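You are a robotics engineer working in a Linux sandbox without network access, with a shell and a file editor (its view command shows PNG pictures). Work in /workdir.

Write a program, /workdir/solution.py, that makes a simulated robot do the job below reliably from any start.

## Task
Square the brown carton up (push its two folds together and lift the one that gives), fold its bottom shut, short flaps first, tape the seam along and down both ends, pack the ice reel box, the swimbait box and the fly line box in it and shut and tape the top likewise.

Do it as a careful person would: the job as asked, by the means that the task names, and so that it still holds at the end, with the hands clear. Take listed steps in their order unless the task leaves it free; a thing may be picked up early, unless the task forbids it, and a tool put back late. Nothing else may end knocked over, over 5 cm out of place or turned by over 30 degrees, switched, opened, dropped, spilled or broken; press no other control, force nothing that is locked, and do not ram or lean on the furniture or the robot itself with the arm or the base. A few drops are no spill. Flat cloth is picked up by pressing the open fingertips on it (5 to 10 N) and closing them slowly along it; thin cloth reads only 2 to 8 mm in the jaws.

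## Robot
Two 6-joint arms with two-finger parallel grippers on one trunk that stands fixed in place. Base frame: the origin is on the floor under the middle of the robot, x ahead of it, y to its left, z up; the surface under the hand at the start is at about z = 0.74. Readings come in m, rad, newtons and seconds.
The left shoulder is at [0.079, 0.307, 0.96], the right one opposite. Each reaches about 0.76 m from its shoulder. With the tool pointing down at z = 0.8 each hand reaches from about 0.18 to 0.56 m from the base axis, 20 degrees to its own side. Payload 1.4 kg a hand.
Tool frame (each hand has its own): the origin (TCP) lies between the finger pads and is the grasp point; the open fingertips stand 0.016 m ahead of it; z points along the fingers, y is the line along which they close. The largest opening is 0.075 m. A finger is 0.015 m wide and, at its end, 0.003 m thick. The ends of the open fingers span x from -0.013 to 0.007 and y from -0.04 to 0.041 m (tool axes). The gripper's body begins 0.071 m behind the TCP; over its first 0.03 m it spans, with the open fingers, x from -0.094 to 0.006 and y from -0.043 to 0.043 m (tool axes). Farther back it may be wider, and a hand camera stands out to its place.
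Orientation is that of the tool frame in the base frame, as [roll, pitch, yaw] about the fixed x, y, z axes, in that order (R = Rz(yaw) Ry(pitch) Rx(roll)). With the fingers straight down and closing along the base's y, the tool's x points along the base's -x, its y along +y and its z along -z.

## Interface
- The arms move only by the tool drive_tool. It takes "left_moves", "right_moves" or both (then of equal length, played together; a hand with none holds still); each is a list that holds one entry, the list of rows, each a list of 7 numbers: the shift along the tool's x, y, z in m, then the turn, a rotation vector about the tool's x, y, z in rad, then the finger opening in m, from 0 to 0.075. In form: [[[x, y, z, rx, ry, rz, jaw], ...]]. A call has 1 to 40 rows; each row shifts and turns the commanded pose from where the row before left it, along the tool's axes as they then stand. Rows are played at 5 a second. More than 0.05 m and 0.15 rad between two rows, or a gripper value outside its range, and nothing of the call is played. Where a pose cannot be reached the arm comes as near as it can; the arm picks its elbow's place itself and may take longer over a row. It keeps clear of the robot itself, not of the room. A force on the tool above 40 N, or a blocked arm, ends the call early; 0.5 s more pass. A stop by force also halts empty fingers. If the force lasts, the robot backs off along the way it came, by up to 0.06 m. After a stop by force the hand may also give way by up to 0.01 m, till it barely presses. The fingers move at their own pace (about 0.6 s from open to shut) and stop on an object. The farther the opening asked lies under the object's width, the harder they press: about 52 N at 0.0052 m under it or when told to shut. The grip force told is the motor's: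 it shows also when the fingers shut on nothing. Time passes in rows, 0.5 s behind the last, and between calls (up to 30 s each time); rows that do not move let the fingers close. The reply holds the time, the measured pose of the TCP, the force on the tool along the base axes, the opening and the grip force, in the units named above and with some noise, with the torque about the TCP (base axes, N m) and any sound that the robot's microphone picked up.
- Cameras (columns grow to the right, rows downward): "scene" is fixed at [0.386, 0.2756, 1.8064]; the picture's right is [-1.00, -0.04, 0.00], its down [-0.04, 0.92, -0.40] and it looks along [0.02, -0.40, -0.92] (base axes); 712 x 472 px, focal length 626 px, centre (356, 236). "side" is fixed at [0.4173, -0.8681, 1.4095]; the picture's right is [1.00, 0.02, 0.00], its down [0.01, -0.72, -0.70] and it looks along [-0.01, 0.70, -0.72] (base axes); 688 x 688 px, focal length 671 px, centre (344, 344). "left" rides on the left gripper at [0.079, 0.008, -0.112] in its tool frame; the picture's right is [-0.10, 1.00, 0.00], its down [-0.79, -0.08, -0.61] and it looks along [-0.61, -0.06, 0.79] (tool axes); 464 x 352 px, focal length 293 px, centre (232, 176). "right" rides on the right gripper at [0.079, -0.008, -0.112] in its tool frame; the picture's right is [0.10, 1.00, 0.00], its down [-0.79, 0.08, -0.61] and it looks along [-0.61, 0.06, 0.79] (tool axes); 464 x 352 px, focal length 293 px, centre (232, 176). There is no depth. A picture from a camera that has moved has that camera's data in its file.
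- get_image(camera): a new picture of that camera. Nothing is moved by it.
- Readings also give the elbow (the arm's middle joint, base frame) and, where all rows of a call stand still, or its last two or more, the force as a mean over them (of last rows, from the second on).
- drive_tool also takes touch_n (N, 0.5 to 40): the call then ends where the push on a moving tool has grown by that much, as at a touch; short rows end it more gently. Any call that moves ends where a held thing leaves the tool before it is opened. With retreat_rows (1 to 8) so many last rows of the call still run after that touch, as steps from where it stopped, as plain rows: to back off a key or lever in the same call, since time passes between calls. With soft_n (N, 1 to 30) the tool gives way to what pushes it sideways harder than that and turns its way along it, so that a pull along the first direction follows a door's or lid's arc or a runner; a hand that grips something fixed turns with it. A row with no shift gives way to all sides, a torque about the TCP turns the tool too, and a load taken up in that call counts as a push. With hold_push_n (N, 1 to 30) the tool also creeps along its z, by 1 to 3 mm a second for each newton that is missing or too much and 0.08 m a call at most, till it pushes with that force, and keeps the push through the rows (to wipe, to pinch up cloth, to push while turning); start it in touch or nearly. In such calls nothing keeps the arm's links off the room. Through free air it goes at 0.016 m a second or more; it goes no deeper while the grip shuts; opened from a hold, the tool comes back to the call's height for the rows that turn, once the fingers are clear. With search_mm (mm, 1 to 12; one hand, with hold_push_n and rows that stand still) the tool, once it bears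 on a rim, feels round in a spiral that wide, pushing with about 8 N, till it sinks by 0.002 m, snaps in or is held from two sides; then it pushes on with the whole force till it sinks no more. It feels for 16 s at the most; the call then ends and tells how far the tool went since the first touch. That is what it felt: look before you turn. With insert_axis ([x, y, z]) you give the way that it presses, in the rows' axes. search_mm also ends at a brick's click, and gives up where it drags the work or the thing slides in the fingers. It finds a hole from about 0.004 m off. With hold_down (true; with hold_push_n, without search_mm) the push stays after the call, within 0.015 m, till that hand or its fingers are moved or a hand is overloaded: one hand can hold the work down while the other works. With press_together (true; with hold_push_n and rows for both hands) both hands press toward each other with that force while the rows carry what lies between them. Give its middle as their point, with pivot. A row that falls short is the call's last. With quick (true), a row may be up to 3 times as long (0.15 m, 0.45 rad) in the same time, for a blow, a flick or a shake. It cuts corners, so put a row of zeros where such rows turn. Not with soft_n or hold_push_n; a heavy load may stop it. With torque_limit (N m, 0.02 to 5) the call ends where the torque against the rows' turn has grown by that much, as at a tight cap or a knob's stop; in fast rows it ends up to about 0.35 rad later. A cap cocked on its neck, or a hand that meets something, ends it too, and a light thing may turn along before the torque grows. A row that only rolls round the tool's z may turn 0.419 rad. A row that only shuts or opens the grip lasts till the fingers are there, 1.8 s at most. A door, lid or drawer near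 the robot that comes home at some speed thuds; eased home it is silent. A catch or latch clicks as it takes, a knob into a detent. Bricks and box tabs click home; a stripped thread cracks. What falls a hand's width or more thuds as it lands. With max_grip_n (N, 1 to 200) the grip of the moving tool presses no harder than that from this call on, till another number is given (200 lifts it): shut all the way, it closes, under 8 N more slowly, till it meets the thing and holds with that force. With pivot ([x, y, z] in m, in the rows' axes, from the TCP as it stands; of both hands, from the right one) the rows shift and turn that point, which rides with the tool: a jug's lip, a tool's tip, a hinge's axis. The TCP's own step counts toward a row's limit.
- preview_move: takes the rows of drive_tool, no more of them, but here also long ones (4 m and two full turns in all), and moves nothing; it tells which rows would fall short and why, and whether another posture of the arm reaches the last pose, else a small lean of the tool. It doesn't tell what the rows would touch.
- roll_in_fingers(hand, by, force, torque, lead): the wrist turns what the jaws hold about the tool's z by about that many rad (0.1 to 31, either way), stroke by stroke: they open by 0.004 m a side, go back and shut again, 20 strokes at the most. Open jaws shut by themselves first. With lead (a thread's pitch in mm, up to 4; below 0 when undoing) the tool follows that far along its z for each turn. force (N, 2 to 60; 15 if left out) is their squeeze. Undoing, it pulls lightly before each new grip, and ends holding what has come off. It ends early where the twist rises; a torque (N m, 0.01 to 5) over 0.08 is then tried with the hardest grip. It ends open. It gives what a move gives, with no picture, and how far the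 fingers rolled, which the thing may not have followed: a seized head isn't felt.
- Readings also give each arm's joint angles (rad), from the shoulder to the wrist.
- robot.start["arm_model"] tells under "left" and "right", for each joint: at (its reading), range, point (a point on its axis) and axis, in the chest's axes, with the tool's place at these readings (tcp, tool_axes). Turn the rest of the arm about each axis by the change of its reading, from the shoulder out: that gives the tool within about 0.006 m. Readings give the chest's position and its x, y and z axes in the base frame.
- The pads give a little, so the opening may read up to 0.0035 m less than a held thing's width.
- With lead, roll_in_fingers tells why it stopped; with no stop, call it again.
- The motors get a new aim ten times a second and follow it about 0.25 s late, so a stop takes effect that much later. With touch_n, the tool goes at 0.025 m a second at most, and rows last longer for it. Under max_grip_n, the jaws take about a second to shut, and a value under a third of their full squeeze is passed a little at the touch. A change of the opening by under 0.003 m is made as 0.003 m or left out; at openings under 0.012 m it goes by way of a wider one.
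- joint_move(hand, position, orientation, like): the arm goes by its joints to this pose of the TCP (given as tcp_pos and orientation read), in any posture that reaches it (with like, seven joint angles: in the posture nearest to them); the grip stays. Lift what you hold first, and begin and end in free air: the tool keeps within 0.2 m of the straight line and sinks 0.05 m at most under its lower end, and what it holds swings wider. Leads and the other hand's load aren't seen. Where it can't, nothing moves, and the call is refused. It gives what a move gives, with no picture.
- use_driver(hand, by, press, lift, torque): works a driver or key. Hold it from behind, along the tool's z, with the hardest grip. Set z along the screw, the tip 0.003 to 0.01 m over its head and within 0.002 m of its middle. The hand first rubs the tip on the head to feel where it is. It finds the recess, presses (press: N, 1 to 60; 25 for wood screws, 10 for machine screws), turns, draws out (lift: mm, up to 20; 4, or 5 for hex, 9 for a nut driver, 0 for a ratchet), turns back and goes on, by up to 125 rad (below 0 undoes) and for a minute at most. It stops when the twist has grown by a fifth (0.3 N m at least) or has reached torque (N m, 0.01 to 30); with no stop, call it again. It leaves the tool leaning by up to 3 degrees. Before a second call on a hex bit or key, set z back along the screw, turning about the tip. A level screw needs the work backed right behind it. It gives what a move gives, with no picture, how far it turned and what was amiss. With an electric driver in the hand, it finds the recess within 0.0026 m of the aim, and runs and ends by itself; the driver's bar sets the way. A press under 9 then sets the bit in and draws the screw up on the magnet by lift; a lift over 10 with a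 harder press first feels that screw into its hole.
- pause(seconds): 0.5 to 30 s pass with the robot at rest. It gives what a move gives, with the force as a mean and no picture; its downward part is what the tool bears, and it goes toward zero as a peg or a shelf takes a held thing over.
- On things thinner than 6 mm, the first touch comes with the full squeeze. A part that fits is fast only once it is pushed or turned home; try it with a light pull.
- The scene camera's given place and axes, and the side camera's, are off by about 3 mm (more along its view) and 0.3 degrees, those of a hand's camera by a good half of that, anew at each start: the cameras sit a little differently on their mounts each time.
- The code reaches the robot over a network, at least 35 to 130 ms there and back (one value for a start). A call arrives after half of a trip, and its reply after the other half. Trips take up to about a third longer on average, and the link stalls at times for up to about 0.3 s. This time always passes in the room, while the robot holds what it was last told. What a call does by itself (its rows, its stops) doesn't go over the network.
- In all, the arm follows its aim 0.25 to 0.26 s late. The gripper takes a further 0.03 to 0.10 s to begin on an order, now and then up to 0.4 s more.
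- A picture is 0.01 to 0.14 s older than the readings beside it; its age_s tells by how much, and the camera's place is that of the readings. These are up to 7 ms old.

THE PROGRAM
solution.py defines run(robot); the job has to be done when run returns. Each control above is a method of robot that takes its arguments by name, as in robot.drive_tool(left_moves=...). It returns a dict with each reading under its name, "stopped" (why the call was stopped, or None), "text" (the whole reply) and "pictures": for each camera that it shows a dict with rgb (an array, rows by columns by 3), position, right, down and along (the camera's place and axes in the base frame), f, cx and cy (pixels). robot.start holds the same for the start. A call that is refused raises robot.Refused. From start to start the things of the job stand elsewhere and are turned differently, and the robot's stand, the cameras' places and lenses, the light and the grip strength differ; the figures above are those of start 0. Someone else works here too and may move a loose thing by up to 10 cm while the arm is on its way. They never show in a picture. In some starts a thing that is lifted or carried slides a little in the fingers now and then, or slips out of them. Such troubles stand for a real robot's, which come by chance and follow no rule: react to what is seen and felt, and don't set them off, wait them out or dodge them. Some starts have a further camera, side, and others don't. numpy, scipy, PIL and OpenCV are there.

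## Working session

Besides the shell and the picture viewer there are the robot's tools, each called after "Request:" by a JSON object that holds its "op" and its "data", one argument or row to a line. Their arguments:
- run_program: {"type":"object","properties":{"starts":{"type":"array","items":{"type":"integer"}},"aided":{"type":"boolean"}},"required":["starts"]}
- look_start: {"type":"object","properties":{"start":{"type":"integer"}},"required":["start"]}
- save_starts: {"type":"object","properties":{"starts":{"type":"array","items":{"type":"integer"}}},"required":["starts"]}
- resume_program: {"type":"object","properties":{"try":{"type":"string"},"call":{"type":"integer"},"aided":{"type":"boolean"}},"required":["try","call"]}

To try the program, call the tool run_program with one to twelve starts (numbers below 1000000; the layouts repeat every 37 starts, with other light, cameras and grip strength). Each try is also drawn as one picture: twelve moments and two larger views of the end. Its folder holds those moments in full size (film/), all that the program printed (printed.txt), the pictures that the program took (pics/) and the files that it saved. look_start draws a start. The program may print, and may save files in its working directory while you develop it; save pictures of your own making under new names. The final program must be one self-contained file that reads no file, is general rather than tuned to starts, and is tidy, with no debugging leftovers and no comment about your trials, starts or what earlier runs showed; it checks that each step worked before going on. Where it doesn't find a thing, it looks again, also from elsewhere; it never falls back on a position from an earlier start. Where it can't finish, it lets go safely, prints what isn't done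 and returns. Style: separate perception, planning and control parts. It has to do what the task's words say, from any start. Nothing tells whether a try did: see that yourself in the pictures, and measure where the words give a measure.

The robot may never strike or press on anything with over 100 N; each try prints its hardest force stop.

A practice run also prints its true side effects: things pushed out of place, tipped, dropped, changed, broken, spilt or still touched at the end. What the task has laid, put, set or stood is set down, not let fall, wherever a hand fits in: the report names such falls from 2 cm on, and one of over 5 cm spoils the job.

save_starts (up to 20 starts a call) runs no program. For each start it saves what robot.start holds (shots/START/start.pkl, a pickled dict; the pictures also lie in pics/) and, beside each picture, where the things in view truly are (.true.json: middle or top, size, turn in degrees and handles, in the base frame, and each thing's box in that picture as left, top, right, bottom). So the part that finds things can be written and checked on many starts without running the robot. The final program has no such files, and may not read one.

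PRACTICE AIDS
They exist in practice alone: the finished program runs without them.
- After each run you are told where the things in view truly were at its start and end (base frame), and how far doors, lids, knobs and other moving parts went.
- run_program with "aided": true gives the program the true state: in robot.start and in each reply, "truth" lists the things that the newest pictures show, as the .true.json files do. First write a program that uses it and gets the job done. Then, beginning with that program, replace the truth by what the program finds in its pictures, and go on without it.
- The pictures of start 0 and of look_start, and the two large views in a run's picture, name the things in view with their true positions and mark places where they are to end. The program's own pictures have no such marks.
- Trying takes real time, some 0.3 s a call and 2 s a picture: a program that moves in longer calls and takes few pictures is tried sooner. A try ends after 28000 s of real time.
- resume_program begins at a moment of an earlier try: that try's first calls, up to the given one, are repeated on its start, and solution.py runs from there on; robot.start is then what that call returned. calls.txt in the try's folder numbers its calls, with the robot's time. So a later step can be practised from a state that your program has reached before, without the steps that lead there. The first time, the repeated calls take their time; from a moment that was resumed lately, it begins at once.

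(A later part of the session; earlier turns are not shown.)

```bash
cd /workdir; cat src/48_plan_tape.py; grep -n "PRINT" -B6 runs/098_start38/log.txt | tail -16 | cut -c1-200; grep -n "PRINT" -B4 runs/098_start40/log.txt | head | cut -c1-250
```

```text
# ----------------------------------------------------------------------------------------------
# Planning: taping. The roller goes up the end wall at +x, along the seam and down the other end wall.
# It presses only on the faces and rounds the corners freely; the left hand holds the carton meanwhile
# ----------------------------------------------------------------------------------------------

ON_END, ON_TOP = INSIDE[0] / 2 + BOARD + ROLLER_RADIUS, LID + ROLLER_RADIUS
START_PUSH, TOP_PUSH, END_PUSH, HOLD_PUSHES, HOLD_OPENING = 6.5, 10, 8, (20, 18), 0.03
TAPE_BEGIN, TAPE_END, OVER_FLAPS, OVER_TOP = 0.0, 0.007, 0.07, 0.035


def roller_legs(first, last):
    """The roller's x and z, the gun's slope in degrees and the push along x and z; first and last are slopes.

    The tape parts if the roller takes hold again far from where it left off, so the corners are rounded closely.
    """
    return {
        "start": [(ON_END + 0.03, TAPE_BEGIN, first, 0, 0), (ON_END, TAPE_BEGIN, first, 0, 0),
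                  (ON_END, TAPE_BEGIN, first, -START_PUSH, 0), (ON_END, 0.042, first, -START_PUSH, 0)],
        "corner": [(ON_END, 0.042, first, 0, 0), (0.134, 0.058, first, 0, 0), (0.129, 0.072, -86, 0, 0),
                   (0.105, 0.072, -82, 0, 0), (0.103, ON_TOP, -82, 0, 0), (0.103, ON_TOP, -82, 0, -TOP_PUSH),
                   (0.04, ON_TOP, -78, -1, -TOP_PUSH)],
        "seam": [(-0.03, ON_TOP, -65, -1, -TOP_PUSH), (-0.102, ON_TOP, -50, -1, -TOP_PUSH),
                 (-0.102, ON_TOP, -50, -1, 0), (-0.112, 0.07, -48, 0, 0), (-0.136, 0.068, last, 0, 0),
                 (-0.138, 0.041, last, 0, 0)],
        "end": [(-0.138, 0.041, last, 0, 0), (-ON_END, 0.041, last, 0, 0), (-ON_END, 0.041, last, END_PUSH, 0),
                (-ON_END, TAPE_END, last, END_PUSH, -1)],
        "again": [(-ON_END, 0.025, last, END_PUSH, 0), (-ON_END, 0.025, last, END_PUSH + 2, 0),
                  (-ON_END, TAPE_END - 0.005, last, END_PUSH + 2, -1)],
        "cut": [(-ON_END, TAPE_END, -48, END_PUSH, 0), (-ON_END - 0.005, TAPE_END - 0.002, -60, END_PUSH, 0),
                (-ON_END - 0.005, TAPE_END - 0.002, -60, 0, 0), (-ON_END - 0.035, TAPE_END + 0.01, -60, 0, 0)],
    }


def roller_stroke(carton, grip, leg):
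    x, z, slope, *push = np.array(leg, float).T
    ahead, up = swung(X, Z, slope * DEG), swung(Z, -X, slope * DEG)
    guns = placed(ROLLER, np.stack([ahead, up, cross(ahead, up)], axis=-1), np.column_stack([x, 0 * x, z]))
    forces = np.column_stack([push[0], 0 * x, push[1]]) @ carton.frame[:3, :3].T
    return Stroke("right", carton.frame @ guns @ grip, forces, apply(inverse(grip), ROLLER))


class Hold:
    """Candidate poses, in the carton's frame, in which the left fingertips lie on a spot of its shut top."""

    def __init__(self, scene, axes, spots, opening, hover, costs=0):
        self.points = np.where(axes[:, 2:, 0] > 0, TIP_HEEL, TIP_TOE)
        self.grips = placed(self.points, axes, spots + LID * Z)
        tools = scene.carton.frame @ self.grips
        score = worth("left", [tools, shifted(tools, hover * Z)], opening, scene.blocks(CARTON, GUN))
        balls = arm_balls("left", tools, opening)
        body = clearance(balls[:, PALM.start:], [scene.carton.folded(range(4), SHUT).hull()])
        self.score = np.minimum(score, PER_METRE * (body - 0.004)) - costs
        self.good = np.argsort(-self.score)[:np.clip(np.sum(self.score > 0), 1, 250)]
        self.balls = balls[self.good]

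    def beside(self, other_arm):
        """The worth, pose and touching point of the best candidate, given all that the other arm sweeps."""
        links = 5 * (spacing(self.balls[:, LINKS], other_arm) - 0.035)
        score = np.min([self.score[self.good], apart(self.balls, other_arm), links], axis=0)
        score += 0.05 * self.score[self.good]
        return score.max(), self.grips[self.good[score.argmax()]], self.points[self.good[score.argmax()]]


def seam_hold(scene):
    """The open fingers stand astride the seam, so that each closes one long flap."""
    tilt, camera, along = grid(np.arange(0, 71, 5) * DEG, vec(-1, 1), vec(-0.075, -0.06, -0.045))
    axes = tool_axes(swung(-Z, X, tilt), camera[:, None] * swung(X, Z, tilt))
    return Hold(scene, axes, along[:, None] * X, 0.05, OVER_FLAPS)


def top_hold(scene):
    """Both fingertips press on the top, so that the carton does not slide away from the roller."""
    tilt, azimuth, camera, x, y = grid(np.arange(10, 71, 10) * DEG, np.arange(0, 360, 15) * DEG, vec(-1, 1),
                                       vec(-0.03, 0, 0.03, 0.06), vec(0, 0.03, 0.05))
    axes = tool_axes(swung(-Z, swung(X, Y, azimuth), tilt), camera[:, None] * swung(swung(X, Y, azimuth), Z, tilt))
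    return Hold(scene, axes, np.column_stack([x, y, 0 * x]), HOLD_OPENING, OVER_TOP, 0.4 * y + 0.3 * np.abs(x))


class Taping:
    """The grip on the gun, its slopes at both ends and the left hand's two holds, for the carton as it stands."""

    def __init__(self, scene, grips=None):
        self.scene, self.load = scene, scene.things[GUN].load
        self.blocks = scene.blocks(CARTON, GUN) + [TABLE_BLOCK]
        grips = gun_grip(np.ones(3), np.full(3, -0.045), vec(0, 10, 20) * DEG) if grips is None else grips
        holds, plans = (seam_hold(scene), top_hold(scene)), []
        for grip in grips:
            start = max((self.rated(grip, first, 0, ["start", "corner"], holds[0]) for first in (-86, -92, -100)),
                        key=lambda plan: plan[0])
            end = max((self.rated(grip, 0, last, ["end", "cut"], holds[1]) for last in (-40, -35, -30)),
                      key=lambda plan: plan[0] + 0.003 * plan[2])
            rest = self.rated(grip, 0, end[2], ["seam"])[0]
            plans.append((min(start[0], end[0], rest) + 0.05 * (start[0] + end[0]), grip, start, end))
        self.worth, self.grip, start, end = plans[best(vec(*[plan[0] for plan in plans]), "tape the seam")]
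        self.legs, self.holds = roller_legs(start[1], end[2]), (start[3], end[3])

    def rated(self, grip, first, last, names, hold=None):
        legs = roller_legs(first, last)
        tools = roller_stroke(self.scene.carton, grip, sum((legs[name] for name in names), [])).tools
        score = worth("right", tools[:, None], 0.022, self.blocks, self.load(grip))[0]
        if hold is None or score < LEAST:
            return score - LEAST * (score < LEAST), first, last, None
        swept = arm_balls("right", tools[[0, len(tools) // 2, -1]], 0.022, self.load(grip)[::2])
        held, *touch = hold.beside(np.delete(swept, np.r_[1:14, 16:29], axis=1).reshape(-1, 4))
        return min(score, held), first, last, touch

    def stroke(self, name):
        return roller_stroke(self.scene.carton, self.grip, self.legs[name])

    def pressed(self, index, heights, pushes):
        """A stroke of the left hand through some heights over one of its holds."""
        grip, point = self.holds[index]
        tools = shifted(self.scene.carton.frame @ grip, vec(*heights)[:, None] * Z)
        return Stroke("left", tools, -vec(*pushes)[:, None] * Z, point)

    def backed(self, name):
        """A leg down the far end, with the hold that takes up most of the roller's sideways push."""
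        roller = self.stroke(name)
        hold = self.pressed(1, [0] * len(roller.tools), [HOLD_PUSHES[1]] * len(roller.tools))
        hold.forces = hold.forces - 0.65 * roller.forces * (1, 1, 0)
        return roller, hold

    def left_over_top(self, index, tool):
        """How far the left fingertips of a tool at this pose are over the shut carton's top."""
        return apply(inverse(self.scene.carton.frame) @ tool, self.holds[index][1])[2] - LID


def plan_taping(scene):
    taping = Taping(scene)
    return taping.worth, taping


--
712-[601 1171s] take_gun:2992 | r[ 0.593 -0.465  0.792] e[ -4.   9. -11.] 3.2d F[ 2.  0. -6.] g22 held[-1. -0.  3.] w87 b 90 90 90 90? t 89 89 51 46 @0.464,-0.124,0.792 y-38 t90
713-[602 1176s] tape:3043>travel | r[ 0.558 -0.29   1.021] e[ -6.  -1. -13.] 4.5d F[ 2.  0. -4.] g22 held[ 1. -2. 13.] roller[153.  -2.  40.] true[153.  11.  35.] 
714-[603 1179s] inspect_load:2566>travel | l[ 0.425 -0.187  1.065] e[-1. -1. -3.] 0.6d F[-0.  0.  0.] g0 
715-[606 1179s]    fit tape gun 138 170 0.81
716-[606 1179s]    fit tape gun 75 83 0.90
717-[606 1179s] LOAD tape gun [-0.054 -0.018 -0.004] [ 0.415 -0.    -0.91 ] err[ 2.6 -1.2  4.6] handle[ 6.1 -2.6  3.2] 
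718:PRINT trying again: the arms find no way to tape the seam
--
813-[695 1354s]    fit tape gun 194 208 0.93
814-[695 1354s] LOC tape gun (0.462,-0.552,0.769,10) ['sc', 'ri'] err[ 0.2 -2.1  0. ] -0.1d tilt0 
815-[696 1357s] return_gun:3032>travel | l[0.264 0.44  0.959] e[-3. -1. -1.] 0.4d F[-0.  1. -1.] g30 
816-[697 1359s] return_gun:3032>travel | r[ 0.268 -0.445  1.041] e[ 1. -4.  1.] 0.9d F[ 0. -0. -1.] g55 
817-[698 1360s] return_gun:3032>travel | r[ 0.267 -0.441  1.04 ] e[0. 0. 0.] 0.3d F[1. 0. 1.] g55 
818-[699 1361s] pause (0.5,) w87? b 90 90? 90? 90 t 90 90? 90 90 @0.465,-0.123,0.792 y-39 t90
819:PRINT end call 699 t=1361 real=1678 w87? b 90 90? 90? 90 t 90 90? 90 90 @0.465,-0.123,0.792 y-39 t90
421-[358 722s]    fit brown carton 36 97 0.37
422-[358 722s]    find brown carton 94 133 0.71 1
423-[358 722s]    find brown carton 9 89 0.10 1
424-[359 726s]    ! ["left hand out of reach, approached as far as the arm can: row 9 (row 9: the arm can't take that pose from this posture; short by 0.009 m and 0.07 rad)"]
425:PRINT trying again: left hand out of reach, approached as far as the arm can: row 9 (row 9: the arm can't take that pose from this posture; short by 0.009 m and 0.07 rad)
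--
763-[642 1298s] return_gun:3032>travel | l[0.266 0.446 1.038] e[-0.  4. -2.] 0.9d F[ 0. -1. -1.] g30 
764-[643 1299s] return_gun:3032>travel | l[0.266 0.442 1.04 ] e[ 0.  1. -0.] 0.4d F[0. 0. 1.] g30 
765-[644 1301s] return_gun:3032>travel | r[ 0.268 -0.441  0.959] e[ 2.  0. -1.] 0.5d F[ 0. -0.  0.] g55 
766-[645 1302s] pause (0.5,) w87 b 90 90 90? 90 t 90 90 90 90 @0.474,-0.124,0.792 y-43 t90
```

```bash
cd /workdir && wc -l src/* && cat src/70_job.py
```

```text
   124 src/10_geometry.py
    91 src/20_arm.py
   212 src/22_shapes.py
   118 src/25_clearance.py
   205 src/30_vision.py
   336 src/32_finding.py
   161 src/40_scene.py
    80 src/42_plan_looks.py
   119 src/43_plan_flat.py
   186 src/44_plan_flaps.py
   112 src/45_plan_carry.py
   182 src/46_plan_items.py
    83 src/47_plan_gun.py
   132 src/48_plan_tape.py
   122 src/49_plan_places.py
   183 src/60_rig.py
   198 src/62_lookout.py
   500 src/70_job.py
  3144 total
# ----------------------------------------------------------------------------------------------
# Control: the job, step by step
# ----------------------------------------------------------------------------------------------

class Job:
    def __init__(self, robot):
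        self.scene = Scene()
        self.rig = Rig(robot, self.scene)
        self.lookout = Lookout(self.rig)
        self.squaring_place = self.squaring_worth = self.gun_home = self.taken_from = None
        self.gun_taken = self.taped = self.flap_doubted = False
        self.packed = {}

    def steps(self):
        return [("finding the things", self.survey),
                ("making room", self.make_room),
                ("laying the carton straight", self.lay_straight),
                ("squaring the carton up", self.square_up),
                ("standing the carton bottom up", self.stand_up),
                ("folding the bottom's short flaps", self.shut_shorts),
                ("folding the bottom's long flaps", self.shut_longs),
                ("taping the bottom", self.seal),
                ("turning the carton over", self.turn_over),
                *[("packing the " + name, functools.partial(self.pack, name)) for name in PACKING],
                ("folding the top's short flaps", self.shut_shorts),
                ("folding the top's long flaps", self.shut_longs),
                ("taping the top", self.seal),
                ("putting the tape gun back", self.return_gun)]

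    def achieve(self, done, act, attempts=4):
        """Act until a check is passed; after a mishap, back out and take stock before going on."""
        tried = 0
        while tried < attempts:
            try:
                if done():
                    return
                act()
                tried += 1
            except Mishap as mishap:
                print("trying again:", mishap)
                self.recover(closely=tried > 0 or not isinstance(mishap, Moved))
                tried += 0.5 if isinstance(mishap, Moved) else 1
        if not done():
            raise Stuck("too many attempts have failed")

    def clear_hands(self):
        """Back out of the work, lay down what is held and draw the arms back."""
        rig = self.rig
        for attempt in range(4):
            with contextlib.suppress(Mishap):
                rig.withdraw()
                if attempt % 2:
                    rig.rest(*set(HANDS) - set(rig.held))
                for hand, (name, _) in list(rig.held.items()):
                    if name == GUN:
                        self.lay_gun(self.taken_from)
                    else:
                        self.set_down(hand, self.taken_from)
                return rig.rest(*HANDS)
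        if rig.held:
            raise Stuck("a hand cannot lay down what it holds")

    def recover(self, closely):
        self.clear_hands()
        views, fallen = self.lookout.views(), self.rig.fallen
        with contextlib.suppress(Mishap):
            self.lookout.relocate_carton(views, closely)
            for name in [GUN, *ITEMS]:
                if name in fallen and name in ITEMS and self.lookout.sees_inside("left", name):
                    self.note_packed(name)
                elif name in fallen:
                    self.lookout.find_anew(name, views)
                elif name in self.scene.things:
                    self.lookout.locate(name, views)

    def approach(self, name, goals, opening=None):
        """Bring hands to poses near a thing and look again. Gives the small shift that the new look asks for."""
        before = self.scene.things[name].frame
        for hand, goal in goals.items():
            self.rig.travel(hand, goal, opening[hand] if isinstance(opening, dict) else opening)
        now = self.lookout.locate(name, self.lookout.views(*goals)).frame
        distance, angle = gap(before, now)
        if distance > 0.015 or angle > 6 * DEG:
            raise Moved(f"the {name} is not where it was")
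        return now @ inverse(before)

    def survey(self):
        self.lookout.survey()
        self.gun_home = self.scene.things[GUN].frame

    # Boxes

    def take(self, name, hand, grip):
        rig, box = self.rig, self.scene.things[name]
        tool = self.approach(name, {hand: shifted(box.frame @ grip, HOVER * Z)}, OPEN) @ box.frame @ grip
        rig.follow({hand: [shifted(tool, 0.03 * Z), tool]}, 0.08)
        rig.set_fingers(hand, 0, force=12, rows=6)
        if abs(rig.gap(hand) - width_in(box, grip) + 0.002) > 0.006:
            rig.set_fingers(hand, OPEN)
            raise Mishap(f"the grip has missed the {name}")
        self.taken_from = rig.hold(hand, name, grip, tool)
        rig.follow({hand: [shifted(tool, 0.025 * Z)]}, 0.08)

    def transfer(self, name, goals):
        try:
            hand, grip, goal = plan_transfer(self.scene, name, goals)
        except Mishap:
            return self.pull(name)
        self.take(name, hand, grip)
        self.set_down(hand, goal)

    def set_down(self, hand, goal):
        rig, (name, grip) = self.rig, self.rig.held[hand]
        rig.travel(hand, shifted(goal @ grip, 0.025 * Z))
        rig.follow({hand: [shifted(goal @ grip, -0.001 * Z)]}, 0.05)
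        rig.release(hand)
        rig.set_fingers(hand, OPEN)
        self.scene.put(at(self.scene.things[name], goal))
        rig.follow({hand: [shifted(goal @ grip, HOVER * Z)]})
        self.lookout.locate(name, self.lookout.views(hand))

    def pull(self, name):
        stroke, way = plan_pull(self.scene, name)
        self.rig.play(stroke.moved(self.approach(name, {stroke.hand: stroke.tools[0]}, 0)), speed=0.05)
        thing = self.scene.things[name]
        self.scene.put(at(thing, shifted(thing.frame, way)))
        self.lookout.inspect(name, [stroke.hand])

    def make_room(self):
        self.squaring_place, self.squaring_worth = plan_squaring_place(self.scene.without(*ITEMS))
        self.clear_way(0.012)

    def clear_way(self, leeway=0.025):
        """Set aside any box that lies where the carton is to go; someone may have moved one there."""
        views = self.lookout.views()
        for name in [GUN, *ITEMS]:
            self.lookout.locate(name, views)
        self.park(lambda name: intrusion(self.scene.things[name], needed_room(self.scene, self.squaring_place)) < leeway)

    def park(self, lies_well):
        """Take the boxes that fail a test to where they are out of the way and in easy reach."""
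        scene, needed = self.scene, needed_room(self.scene, self.squaring_place)
        for name in sorted(ITEMS, key=lambda name: -scene.things[name].frame[1, 3]):
            self.achieve(lambda: lies_well(name), lambda: self.transfer(name, parking_spots(scene, name, needed)))

    # The flat carton

    def lay_straight(self):
        def lies_straight():
            place, enough = self.scene.carton.place(), min(0.15, 0.7 * self.squaring_worth)
            distance, angle = gap(place, self.squaring_place)
            return (distance < 0.012 and angle < 3 * DEG or squaring_worths(self.scene, place[None])[0] > enough
                    and stand_up_worth(self.scene, place) > enough)

        self.achieve(lies_straight, lambda: self.slide(lying(self.squaring_place, FLAT)), attempts=7)

    def slide(self, goal):
        strokes, reached = plan_slide(self.scene, goal)
        shift = self.approach(CARTON, {stroke.hand: stroke.tools[0] for stroke in strokes}, 0)
        self.rig.play(*[stroke.moved(shift) for stroke in strokes], speed=0.06)
        self.scene.put(at(self.scene.carton, shift @ reached))
        self.lookout.locate(CARTON, self.lookout.views(*HANDS))

    def square_up(self):
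        self.clear_way()
        self.achieve(lambda: abs(self.scene.carton.lean) < 20 * DEG, self.square, attempts=5)

    def square(self):
        if self.scene.carton.is_flat():
            self.lay_straight()
        rig, carton = self.rig, self.scene.carton
        squaring = Squaring(carton.place(), carton.lean + SHUT)
        self.approach(CARTON, squaring.beside(0.035), {"left": 0, "right": OPEN})
        squaring.place = self.scene.carton.place()
        rig.follow({hand: [squaring.beside(0.015)[hand], tool] for hand, tool in squaring.beside(-0.006).items()}, 0.05)
        squaring.levels = {hand: np.clip(apply(rig.at(hand), point)[2] - TABLE, -0.006, 0.004)
                           for hand, point in (("left", TIP), ("right", PAD_EDGE))}
        rig.play(*squaring.lift(), speed=0.05)
        rig.follow({"right": [squaring.steady()]}, 0.04)
        rig.follow({"left": [squaring.prop(0.014, 0.01), squaring.prop(0.13, 0.13)]})
        rig.follow({"right": squaring.overbend()}, 0.04)
        rig.pause(8)
        rig.follow({"right": squaring.release()}, 0.06)
        squared, *others = opening_stages(squaring.place)
        self.scene.put(squared)
        self.lookout.inspect(CARTON, HANDS, *others)

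    # Moving the carton

    def stand_up(self):
        self.clear_way()
        self.achieve(lambda: self.scene.carton.stands(), lambda: self.tip(taping_places(self.scene)), attempts=6)

    def turn_over(self):
        self.clear_way()
        with contextlib.suppress(Stuck):
            self.park(functools.partial(is_handy, self.scene))
        self.scene.put(self.scene.carton.folded(range(4), SHUT).other_end())
        self.taped = False
        self.achieve(lambda: self.scene.carton.stands(), lambda: self.tip(packing_places(self.scene)), attempts=8)

    def tip(self, places):
        """Take the carton a quarter turn nearer to standing at one of these places, from where that can be done."""
        scene = self.scene
        if scene.carton.frame[2, 2] < -0.7:
            return self.squeeze_carry(*self.plan_at(rolling_places(scene), plan_lay_down, 0.025, 8 * DEG))
        if planned_worth(plan_stand_up, scene, places) < 2 * LEAST:
            with contextlib.suppress(NoWay):
                if scene.carton.lower.min() > FOLDED:
                    self.bring_to(lying_places(scene), 0.01, 4 * DEG)
                else:
                    self.squeeze_carry(*plan_lay_down(scene)[1:])
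        self.pinch_carry(*plan_stand_up(scene, places)[1:])

    def clasp(self, clasp, shift):
        self.rig.follow({clasp.hand: shift @ clasp.tools}, 0.06)
        self.rig.set_fingers(clasp.hand, clasp.shut, clasp.force, rows=5)
        if self.rig.gap(clasp.hand) < BOARD / 3:
            raise Mishap("the grip has missed the flap")

    def unclasp(self, clasp):
        self.rig.set_fingers(clasp.hand, min(max(clasp.opening, self.rig.gap(clasp.hand) + 0.02), OPEN), rows=3)

    def pinch_carry(self, hand, grip, hover, way):
        rig, carton = self.rig, self.scene.carton
        rig.make_way(hand, way @ grip)
        clasp = Clasp(hand, [carton.frame @ hover, carton.frame @ grip])
        self.clasp(clasp, self.approach(CARTON, {hand: clasp.tools[0]}, clasp.opening))
        rig.follow({hand: way[:-1] @ grip}, 0.08, 0.45)
        rig.follow({hand: way[-1:] @ grip}, 0.04)
        self.unclasp(clasp)
        pinched = np.argmin([board.distance(apply(grip, TIP)) for board in carton.solids[1::3]])
        carried = at(carton, way[-1])
        self.scene.put(carried if carton.stands() else carried.squared(pinched))
        rig.follow({hand: [way[-1] @ hover]})
        self.lookout.inspect(CARTON, None, carried)

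    def bring_to(self, places, distance=0.018, angle=6 * DEG):
        """Slide the standing carton to one of the first of these poses: by a free flap, or else by two walls."""
        scene, goals = self.scene, self.scene.carton.resting(places[:12])

        def is_there():
            scene.put(scene.carton.like(goals[0]))
            distances, angles = gap(scene.carton.frame, goals)
            return np.any((distances < distance) & (angles < angle))

        def slide():
            try:
                plan = plan_pinch(scene, goals)[1:]
            except Mishap:
                return self.slide(goals[0])
            self.pinch_carry(*plan)

        with contextlib.suppress(Stuck):
            self.achieve(is_there, slide, attempts=3)

    def plan_at(self, places, planner, *tolerances):
        """Plan work on the carton at the first of some places; if the arms are cramped there, at the best of the others."""
        self.bring_to(places, *tolerances)
        if planned_worth(planner, self.scene) < 2.5 * LEAST:
            self.bring_to(best_place(self.scene, places, planner)[None], 0.008, 3 * DEG)
        return planner(self.scene)[1:]

    def squeeze_carry(self, strokes, goal):
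        shift = self.approach(CARTON, {stroke.hand: stroke.tools[0] for stroke in strokes}, OPEN)
        self.rig.play(*[stroke.moved(shift) for stroke in strokes], speed=0.05, spin=0.3)
        unmoved = self.scene.carton
        self.scene.put(at(unmoved, shift @ goal))
        self.lookout.inspect(CARTON, HANDS, unmoved)

    # Flaps

    def shut_shorts(self):
        self.achieve(lambda: not self.raised(SHORTS, CREASED), lambda: self.shut_short(self.raised(SHORTS, CREASED)[0]),
                     attempts=8)

    def shut_longs(self):
        self.achieve(lambda: not self.raised(LONGS, BENT), lambda: self.shut_long(self.raised(LONGS, BENT)[0]), attempts=7)

    def raised(self, flaps, angle):
        """Those of the upper flaps that are folded by less than this angle."""
        return [index for index in flaps if self.scene.carton.upper[index] < angle]

    def shut_short(self, index):
        def is_square():
            return abs(self.scene.carton.lean) < 4 * DEG + 0.2 * self.scene.carton.upper[:2].max()

        self.achieve(is_square, self.tuck)
        if self.raised([index], FOLDED):
            self.fold(index)
        if not self.raised([index], FOLDED):
            self.crease(index)

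    def shut_long(self, index):
        """A long flap that does not go down has jammed on the short ones, which are then creased once more."""
        self.fold(index)
        if len(self.raised(LONGS, BENT)) == 2:
            for short in SHORTS:
                self.shut_short(short)

    def tuck(self):
        rig, (clasps, ways) = self.rig, self.plan_at(taping_places(self.scene), plan_tuck)
        shift = self.approach(CARTON, {clasp.hand: clasp.tools[0] for clasp in clasps}, PINCH_OPENING)
        for clasp in clasps:
            self.clasp(clasp, shift)
        rig.follow({hand: shift @ way[:-3] for hand, way in ways.items()}, 0.04, 0.3)
        rig.pause(4)
        rig.follow({hand: shift @ way[-3:-1] for hand, way in ways.items()}, 0.04, 0.3)
        for clasp in clasps:
            self.unclasp(clasp)
        rig.follow({hand: shift @ way[-1:] for hand, way in ways.items()}, 0.06)
        self.scene.put(self.scene.carton.changed(lean=0.3 * self.scene.carton.lean))
        self.lookout.inspect_flaps(clasps[0].hand, [0], SPRINGS_TO * TUCK)

    def fold(self, index):
        strokes, comes, leaves = self.plan_at(taping_places(self.scene), functools.partial(plan_fold, index=index))
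        shift, back = self.approach(CARTON, comes, 0), int(SPRINGS_TO * len(strokes[0].tools))
        self.rig.play(*[stroke.moved(shift) for stroke in strokes], speed=0.04, spin=0.4)
        self.rig.pause(4)
        self.rig.follow({stroke.hand: shift @ [*stroke.tools[:back - 1:-1], leaves[stroke.hand]] for stroke in strokes}, 0.06)
        self.lookout.inspect_flaps(strokes[0].hand, [index], SPRINGS_TO * BENDS[index])

    def crease(self, index):
        """Folded card springs back, so a short flap is pinched far down against its wall for a while."""
        clasp, = self.plan_at(taping_places(self.scene), functools.partial(plan_straddle, index=index))
        shift = self.approach(CARTON, {clasp.hand: clasp.tools[0]}, clasp.opening)
        self.clasp(clasp, shift)
        self.rig.pause(9)
        self.unclasp(clasp)
        self.rig.follow({clasp.hand: shift @ clasp.tools[::-1]}, 0.08)
        self.lookout.inspect_flaps(clasp.hand, [index], SHUT)

    # The tape gun

    def take_gun(self, grip):
        rig, gun = self.rig, self.scene.things[GUN]
        hover = gun.frame @ backed_off(grip)
        shift = self.approach(GUN, {"right": hover}, GUN_OPENING)
        tool = shift @ gun.frame @ grip
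        rig.follow({"right": [between(shift @ hover, tool, 0.5), tool]}, 0.08, still=1)
        rig.set_fingers("right", 0, rows=5)
        if abs(rig.gap("right") - width_in(gun, grip)) > 0.004:
            rig.set_fingers("right", GUN_OPENING)
            raise Mishap("the grip has missed the " + GUN)
        self.taken_from = rig.hold("right", GUN, grip, tool)
        if not self.gun_taken:
            self.gun_home, self.gun_taken = self.taken_from, True
        rig.follow({"right": [tool, shifted(tool, 0.03 * Z)]}, 0.06)

    def lay_gun(self, goal):
        rig, (_, grip) = self.rig, self.rig.held["right"]
        tool = goal @ grip
        rig.travel("right", shifted(tool, 0.03 * Z))
        rig.follow({"right": [tool]}, 0.04)
        rig.release("right")
        rig.follow({"right": [tool]}, 0.04)
        rig.set_fingers("right", OPEN if quarters_over(goal) else GUN_OPENING)
        self.scene.put(at(self.scene.things[GUN], goal))
        rig.follow({"right": [goal @ backed_off(grip)]})
        look = self.lookout.locate if goal[2, 2] > 0.99 else self.lookout.find_anew
        look(GUN, self.lookout.views("right"))

    def shift_gun(self, goals):
        """Lay the gun down at one of these poses; one that has fallen is first drawn into reach and righted."""
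        if quarters_over(self.scene.things[GUN].frame):
            goals = righting_poses(self.scene)
        try:
            grip, goal = plan_gun_shift(self.scene, goals)
        except NoWay:
            return self.pull(GUN)
        self.take_gun(grip)
        self.lay_gun(goal)

    def fetch_gun(self, grip):
        """The grip for taping is mostly out of reach, so the gun is first laid down turned."""
        scene = self.scene
        self.achieve(lambda: gun_worth(scene, scene.things[GUN].frame, grip)[0] > 2 * LEAST,
                     lambda: self.shift_gun(gun_stands(scene, self.gun_home, grip)), attempts=7)
        self.take_gun(grip)

    def return_gun(self):
        def is_home():
            distance, angle = gap(self.scene.things[GUN].frame, self.gun_home)
            return distance < 0.03 and angle < 18 * DEG and GUN not in self.rig.fallen

        self.achieve(is_home, lambda: self.shift_gun(gun_spots(self.scene, around(self.gun_home, 0.016, 12 * DEG), 0.003)[::5]),
                     attempts=7)
        self.rig.rest(*HANDS)

    # Taping

    def seal(self):
        self.achieve(lambda: self.taped and self.lookout.inspect_tape(), self.tape, attempts=9)

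    def tape(self):
        self.shut_longs()
        rig, (taping,) = self.rig, self.plan_at(taping_places(self.scene), plan_taping)
        self.fetch_gun(taping.grip)
        rig.travel("right", shifted(taping.stroke("start").tools[0], 0.04 * Z))
        taping = Taping(self.scene, [self.lookout.inspect_load("right", from_aside=True)])
        rig.follow({"right": taping.stroke("start").tools[:1]}, 0.06)
        self.begin_strip(taping)
        self.end_strip(taping)
        self.taped = True
        self.lay_gun(self.taken_from)

    def roll_on(self, *strokes, **manner):
        """Lay tape, which must be heard to come off the roll before it is heard to part. Gives how often it rips."""
        self.rig.heard.clear()
        self.rig.play(*strokes, **manner)
        sounds = [sound for sound in self.rig.heard if sound in ("rip", "snap")]
        if sounds[:1] != ["rip"]:
            raise Mishap("the tape has parted" if sounds else "the tape has not taken hold")
        return sounds.count("rip")

    def begin_strip(self, taping):
        """The left hand shuts the long flaps and holds them till the tape is up one end and over the corner.

        A flap that looks raised twice in a row is left to the closer inspection that follows the taping.
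        """
        rig = self.rig
        self.approach(CARTON, {"left": taping.pressed(0, [OVER_FLAPS], [0]).tools[0]}, OPEN)
        for opening, height, push in ((OPEN, 0.04, 0), (0.06, 0.028, 5), (0.04, 0.013, 10), (HOLD_OPENING, 0, HOLD_PUSHES[0])):
            rig.openings["left"] = opening
            rig.play(taping.pressed(0, [height], [push]), speed=0.04, still=1)
        if taping.left_over_top(0, rig.at("left")) > 0.01:
            raise Mishap("the long flaps do not shut")
        self.flap_doubted = not self.lookout.sees_shut(self.lookout.views("left")) and not self.flap_doubted
        if self.flap_doubted:
            raise Mishap("a long flap has slipped past the fingers")
        self.scene.put(self.scene.carton.folded(range(4), SHUT))
        leaving = taping.pressed(0, [0, OVER_FLAPS], [0, 0])
        self.roll_on(taping.stroke("start"), speed=0.035, still=2)
        self.lookout.glance(CARTON, self.lookout.views("left"))
        self.roll_on(taping.stroke("corner"), speed=0.035)
        rig.play(leaving, speed=0.08)
        self.lookout.glance(CARTON, self.lookout.views("left"))
        rig.rest("left")

    def end_strip(self, taping):
        rig = self.rig
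        self.roll_on(taping.stroke("seam"), speed=0.04)
        rig.travel("left", taping.pressed(1, [OVER_TOP], [0]).tools[0], HOLD_OPENING)
        self.lookout.glance(CARTON, self.lookout.views("left"))
        rig.play(taping.pressed(1, [0, 0], [0, HOLD_PUSHES[1]]), speed=0.05)
        if self.roll_on(*taping.backed("end"), speed=0.03) < 2:
            rig.play(*taping.backed("again"), speed=0.03)
        rig.play(*taping.backed("cut"), speed=0.03, spin=0.25)
        rig.play(taping.pressed(1, [0, OVER_TOP], [0, 0]), speed=0.08)
        rig.rest("left")

    # Packing

    def pack(self, name):
        self.achieve(lambda: name in self.packed, lambda: self.put_in(name), attempts=6)

    def put_in(self, name):
        rig, scene = self.rig, self.scene
        level = FLOOR + (max(self.packed.values()) if len(self.packed) == 2 else 0)
        try:
            hand, grip, way = self.plan_at(packing_places(scene), functools.partial(plan_packing, name=name, level=level),
                                           0.025, 10 * DEG)
        except NoWay:
            return self.transfer(name, packing_stands(scene, name, level))
        self.take(name, hand, grip)
        self.approach(CARTON, {hand: way[0] @ grip})
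        grip = self.lookout.inspect_load(hand)
        tools = plan_packing(scene, name, level, (hand, grip))[3] @ grip
        rig.travel(hand, tools[0])
        try:
            rig.follow({hand: tools[1:3]}, 0.06)
            if rig.follow({hand: tools[3:]}, 0.03, touch_n=10) and rig.at(hand)[2, 3] > tools[-1, 2, 3] + 0.008:
                raise Mishap("the hand has caught on the carton")
            rig.release(hand)
            rig.set_fingers(hand, rig.gap(hand) + 0.008)
        finally:
            rig.follow({hand: [tool for tool in tools[::-1] if tool[2, 3] > rig.at(hand)[2, 3]] or tools[:1]}, 0.08)
        if not self.lookout.sees_inside(hand, name):
            rig.fallen.add(name)
            raise Mishap(f"the {name} is not in the carton")
        self.note_packed(name)

    def note_packed(self, name):
        box = self.scene.things.pop(name)
        self.rig.fallen.discard(name)
        self.packed[name] = 2 * box.solids[0].half[np.abs(box.frame[2, :3]).argmax()]


def run(robot):
    job = Job(robot)
    steps = job.steps()
    for index, (_, step) in enumerate(steps):
        try:
            step()
        except (Stuck, Mishap) as trouble:
            print(f"Giving up: {trouble}. Not done:", ", ".join(name for name, _ in steps[index:]) + ".")
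            with contextlib.suppress(Stuck):
                job.clear_hands()
            return
    print("The carton is packed and taped shut.")
```

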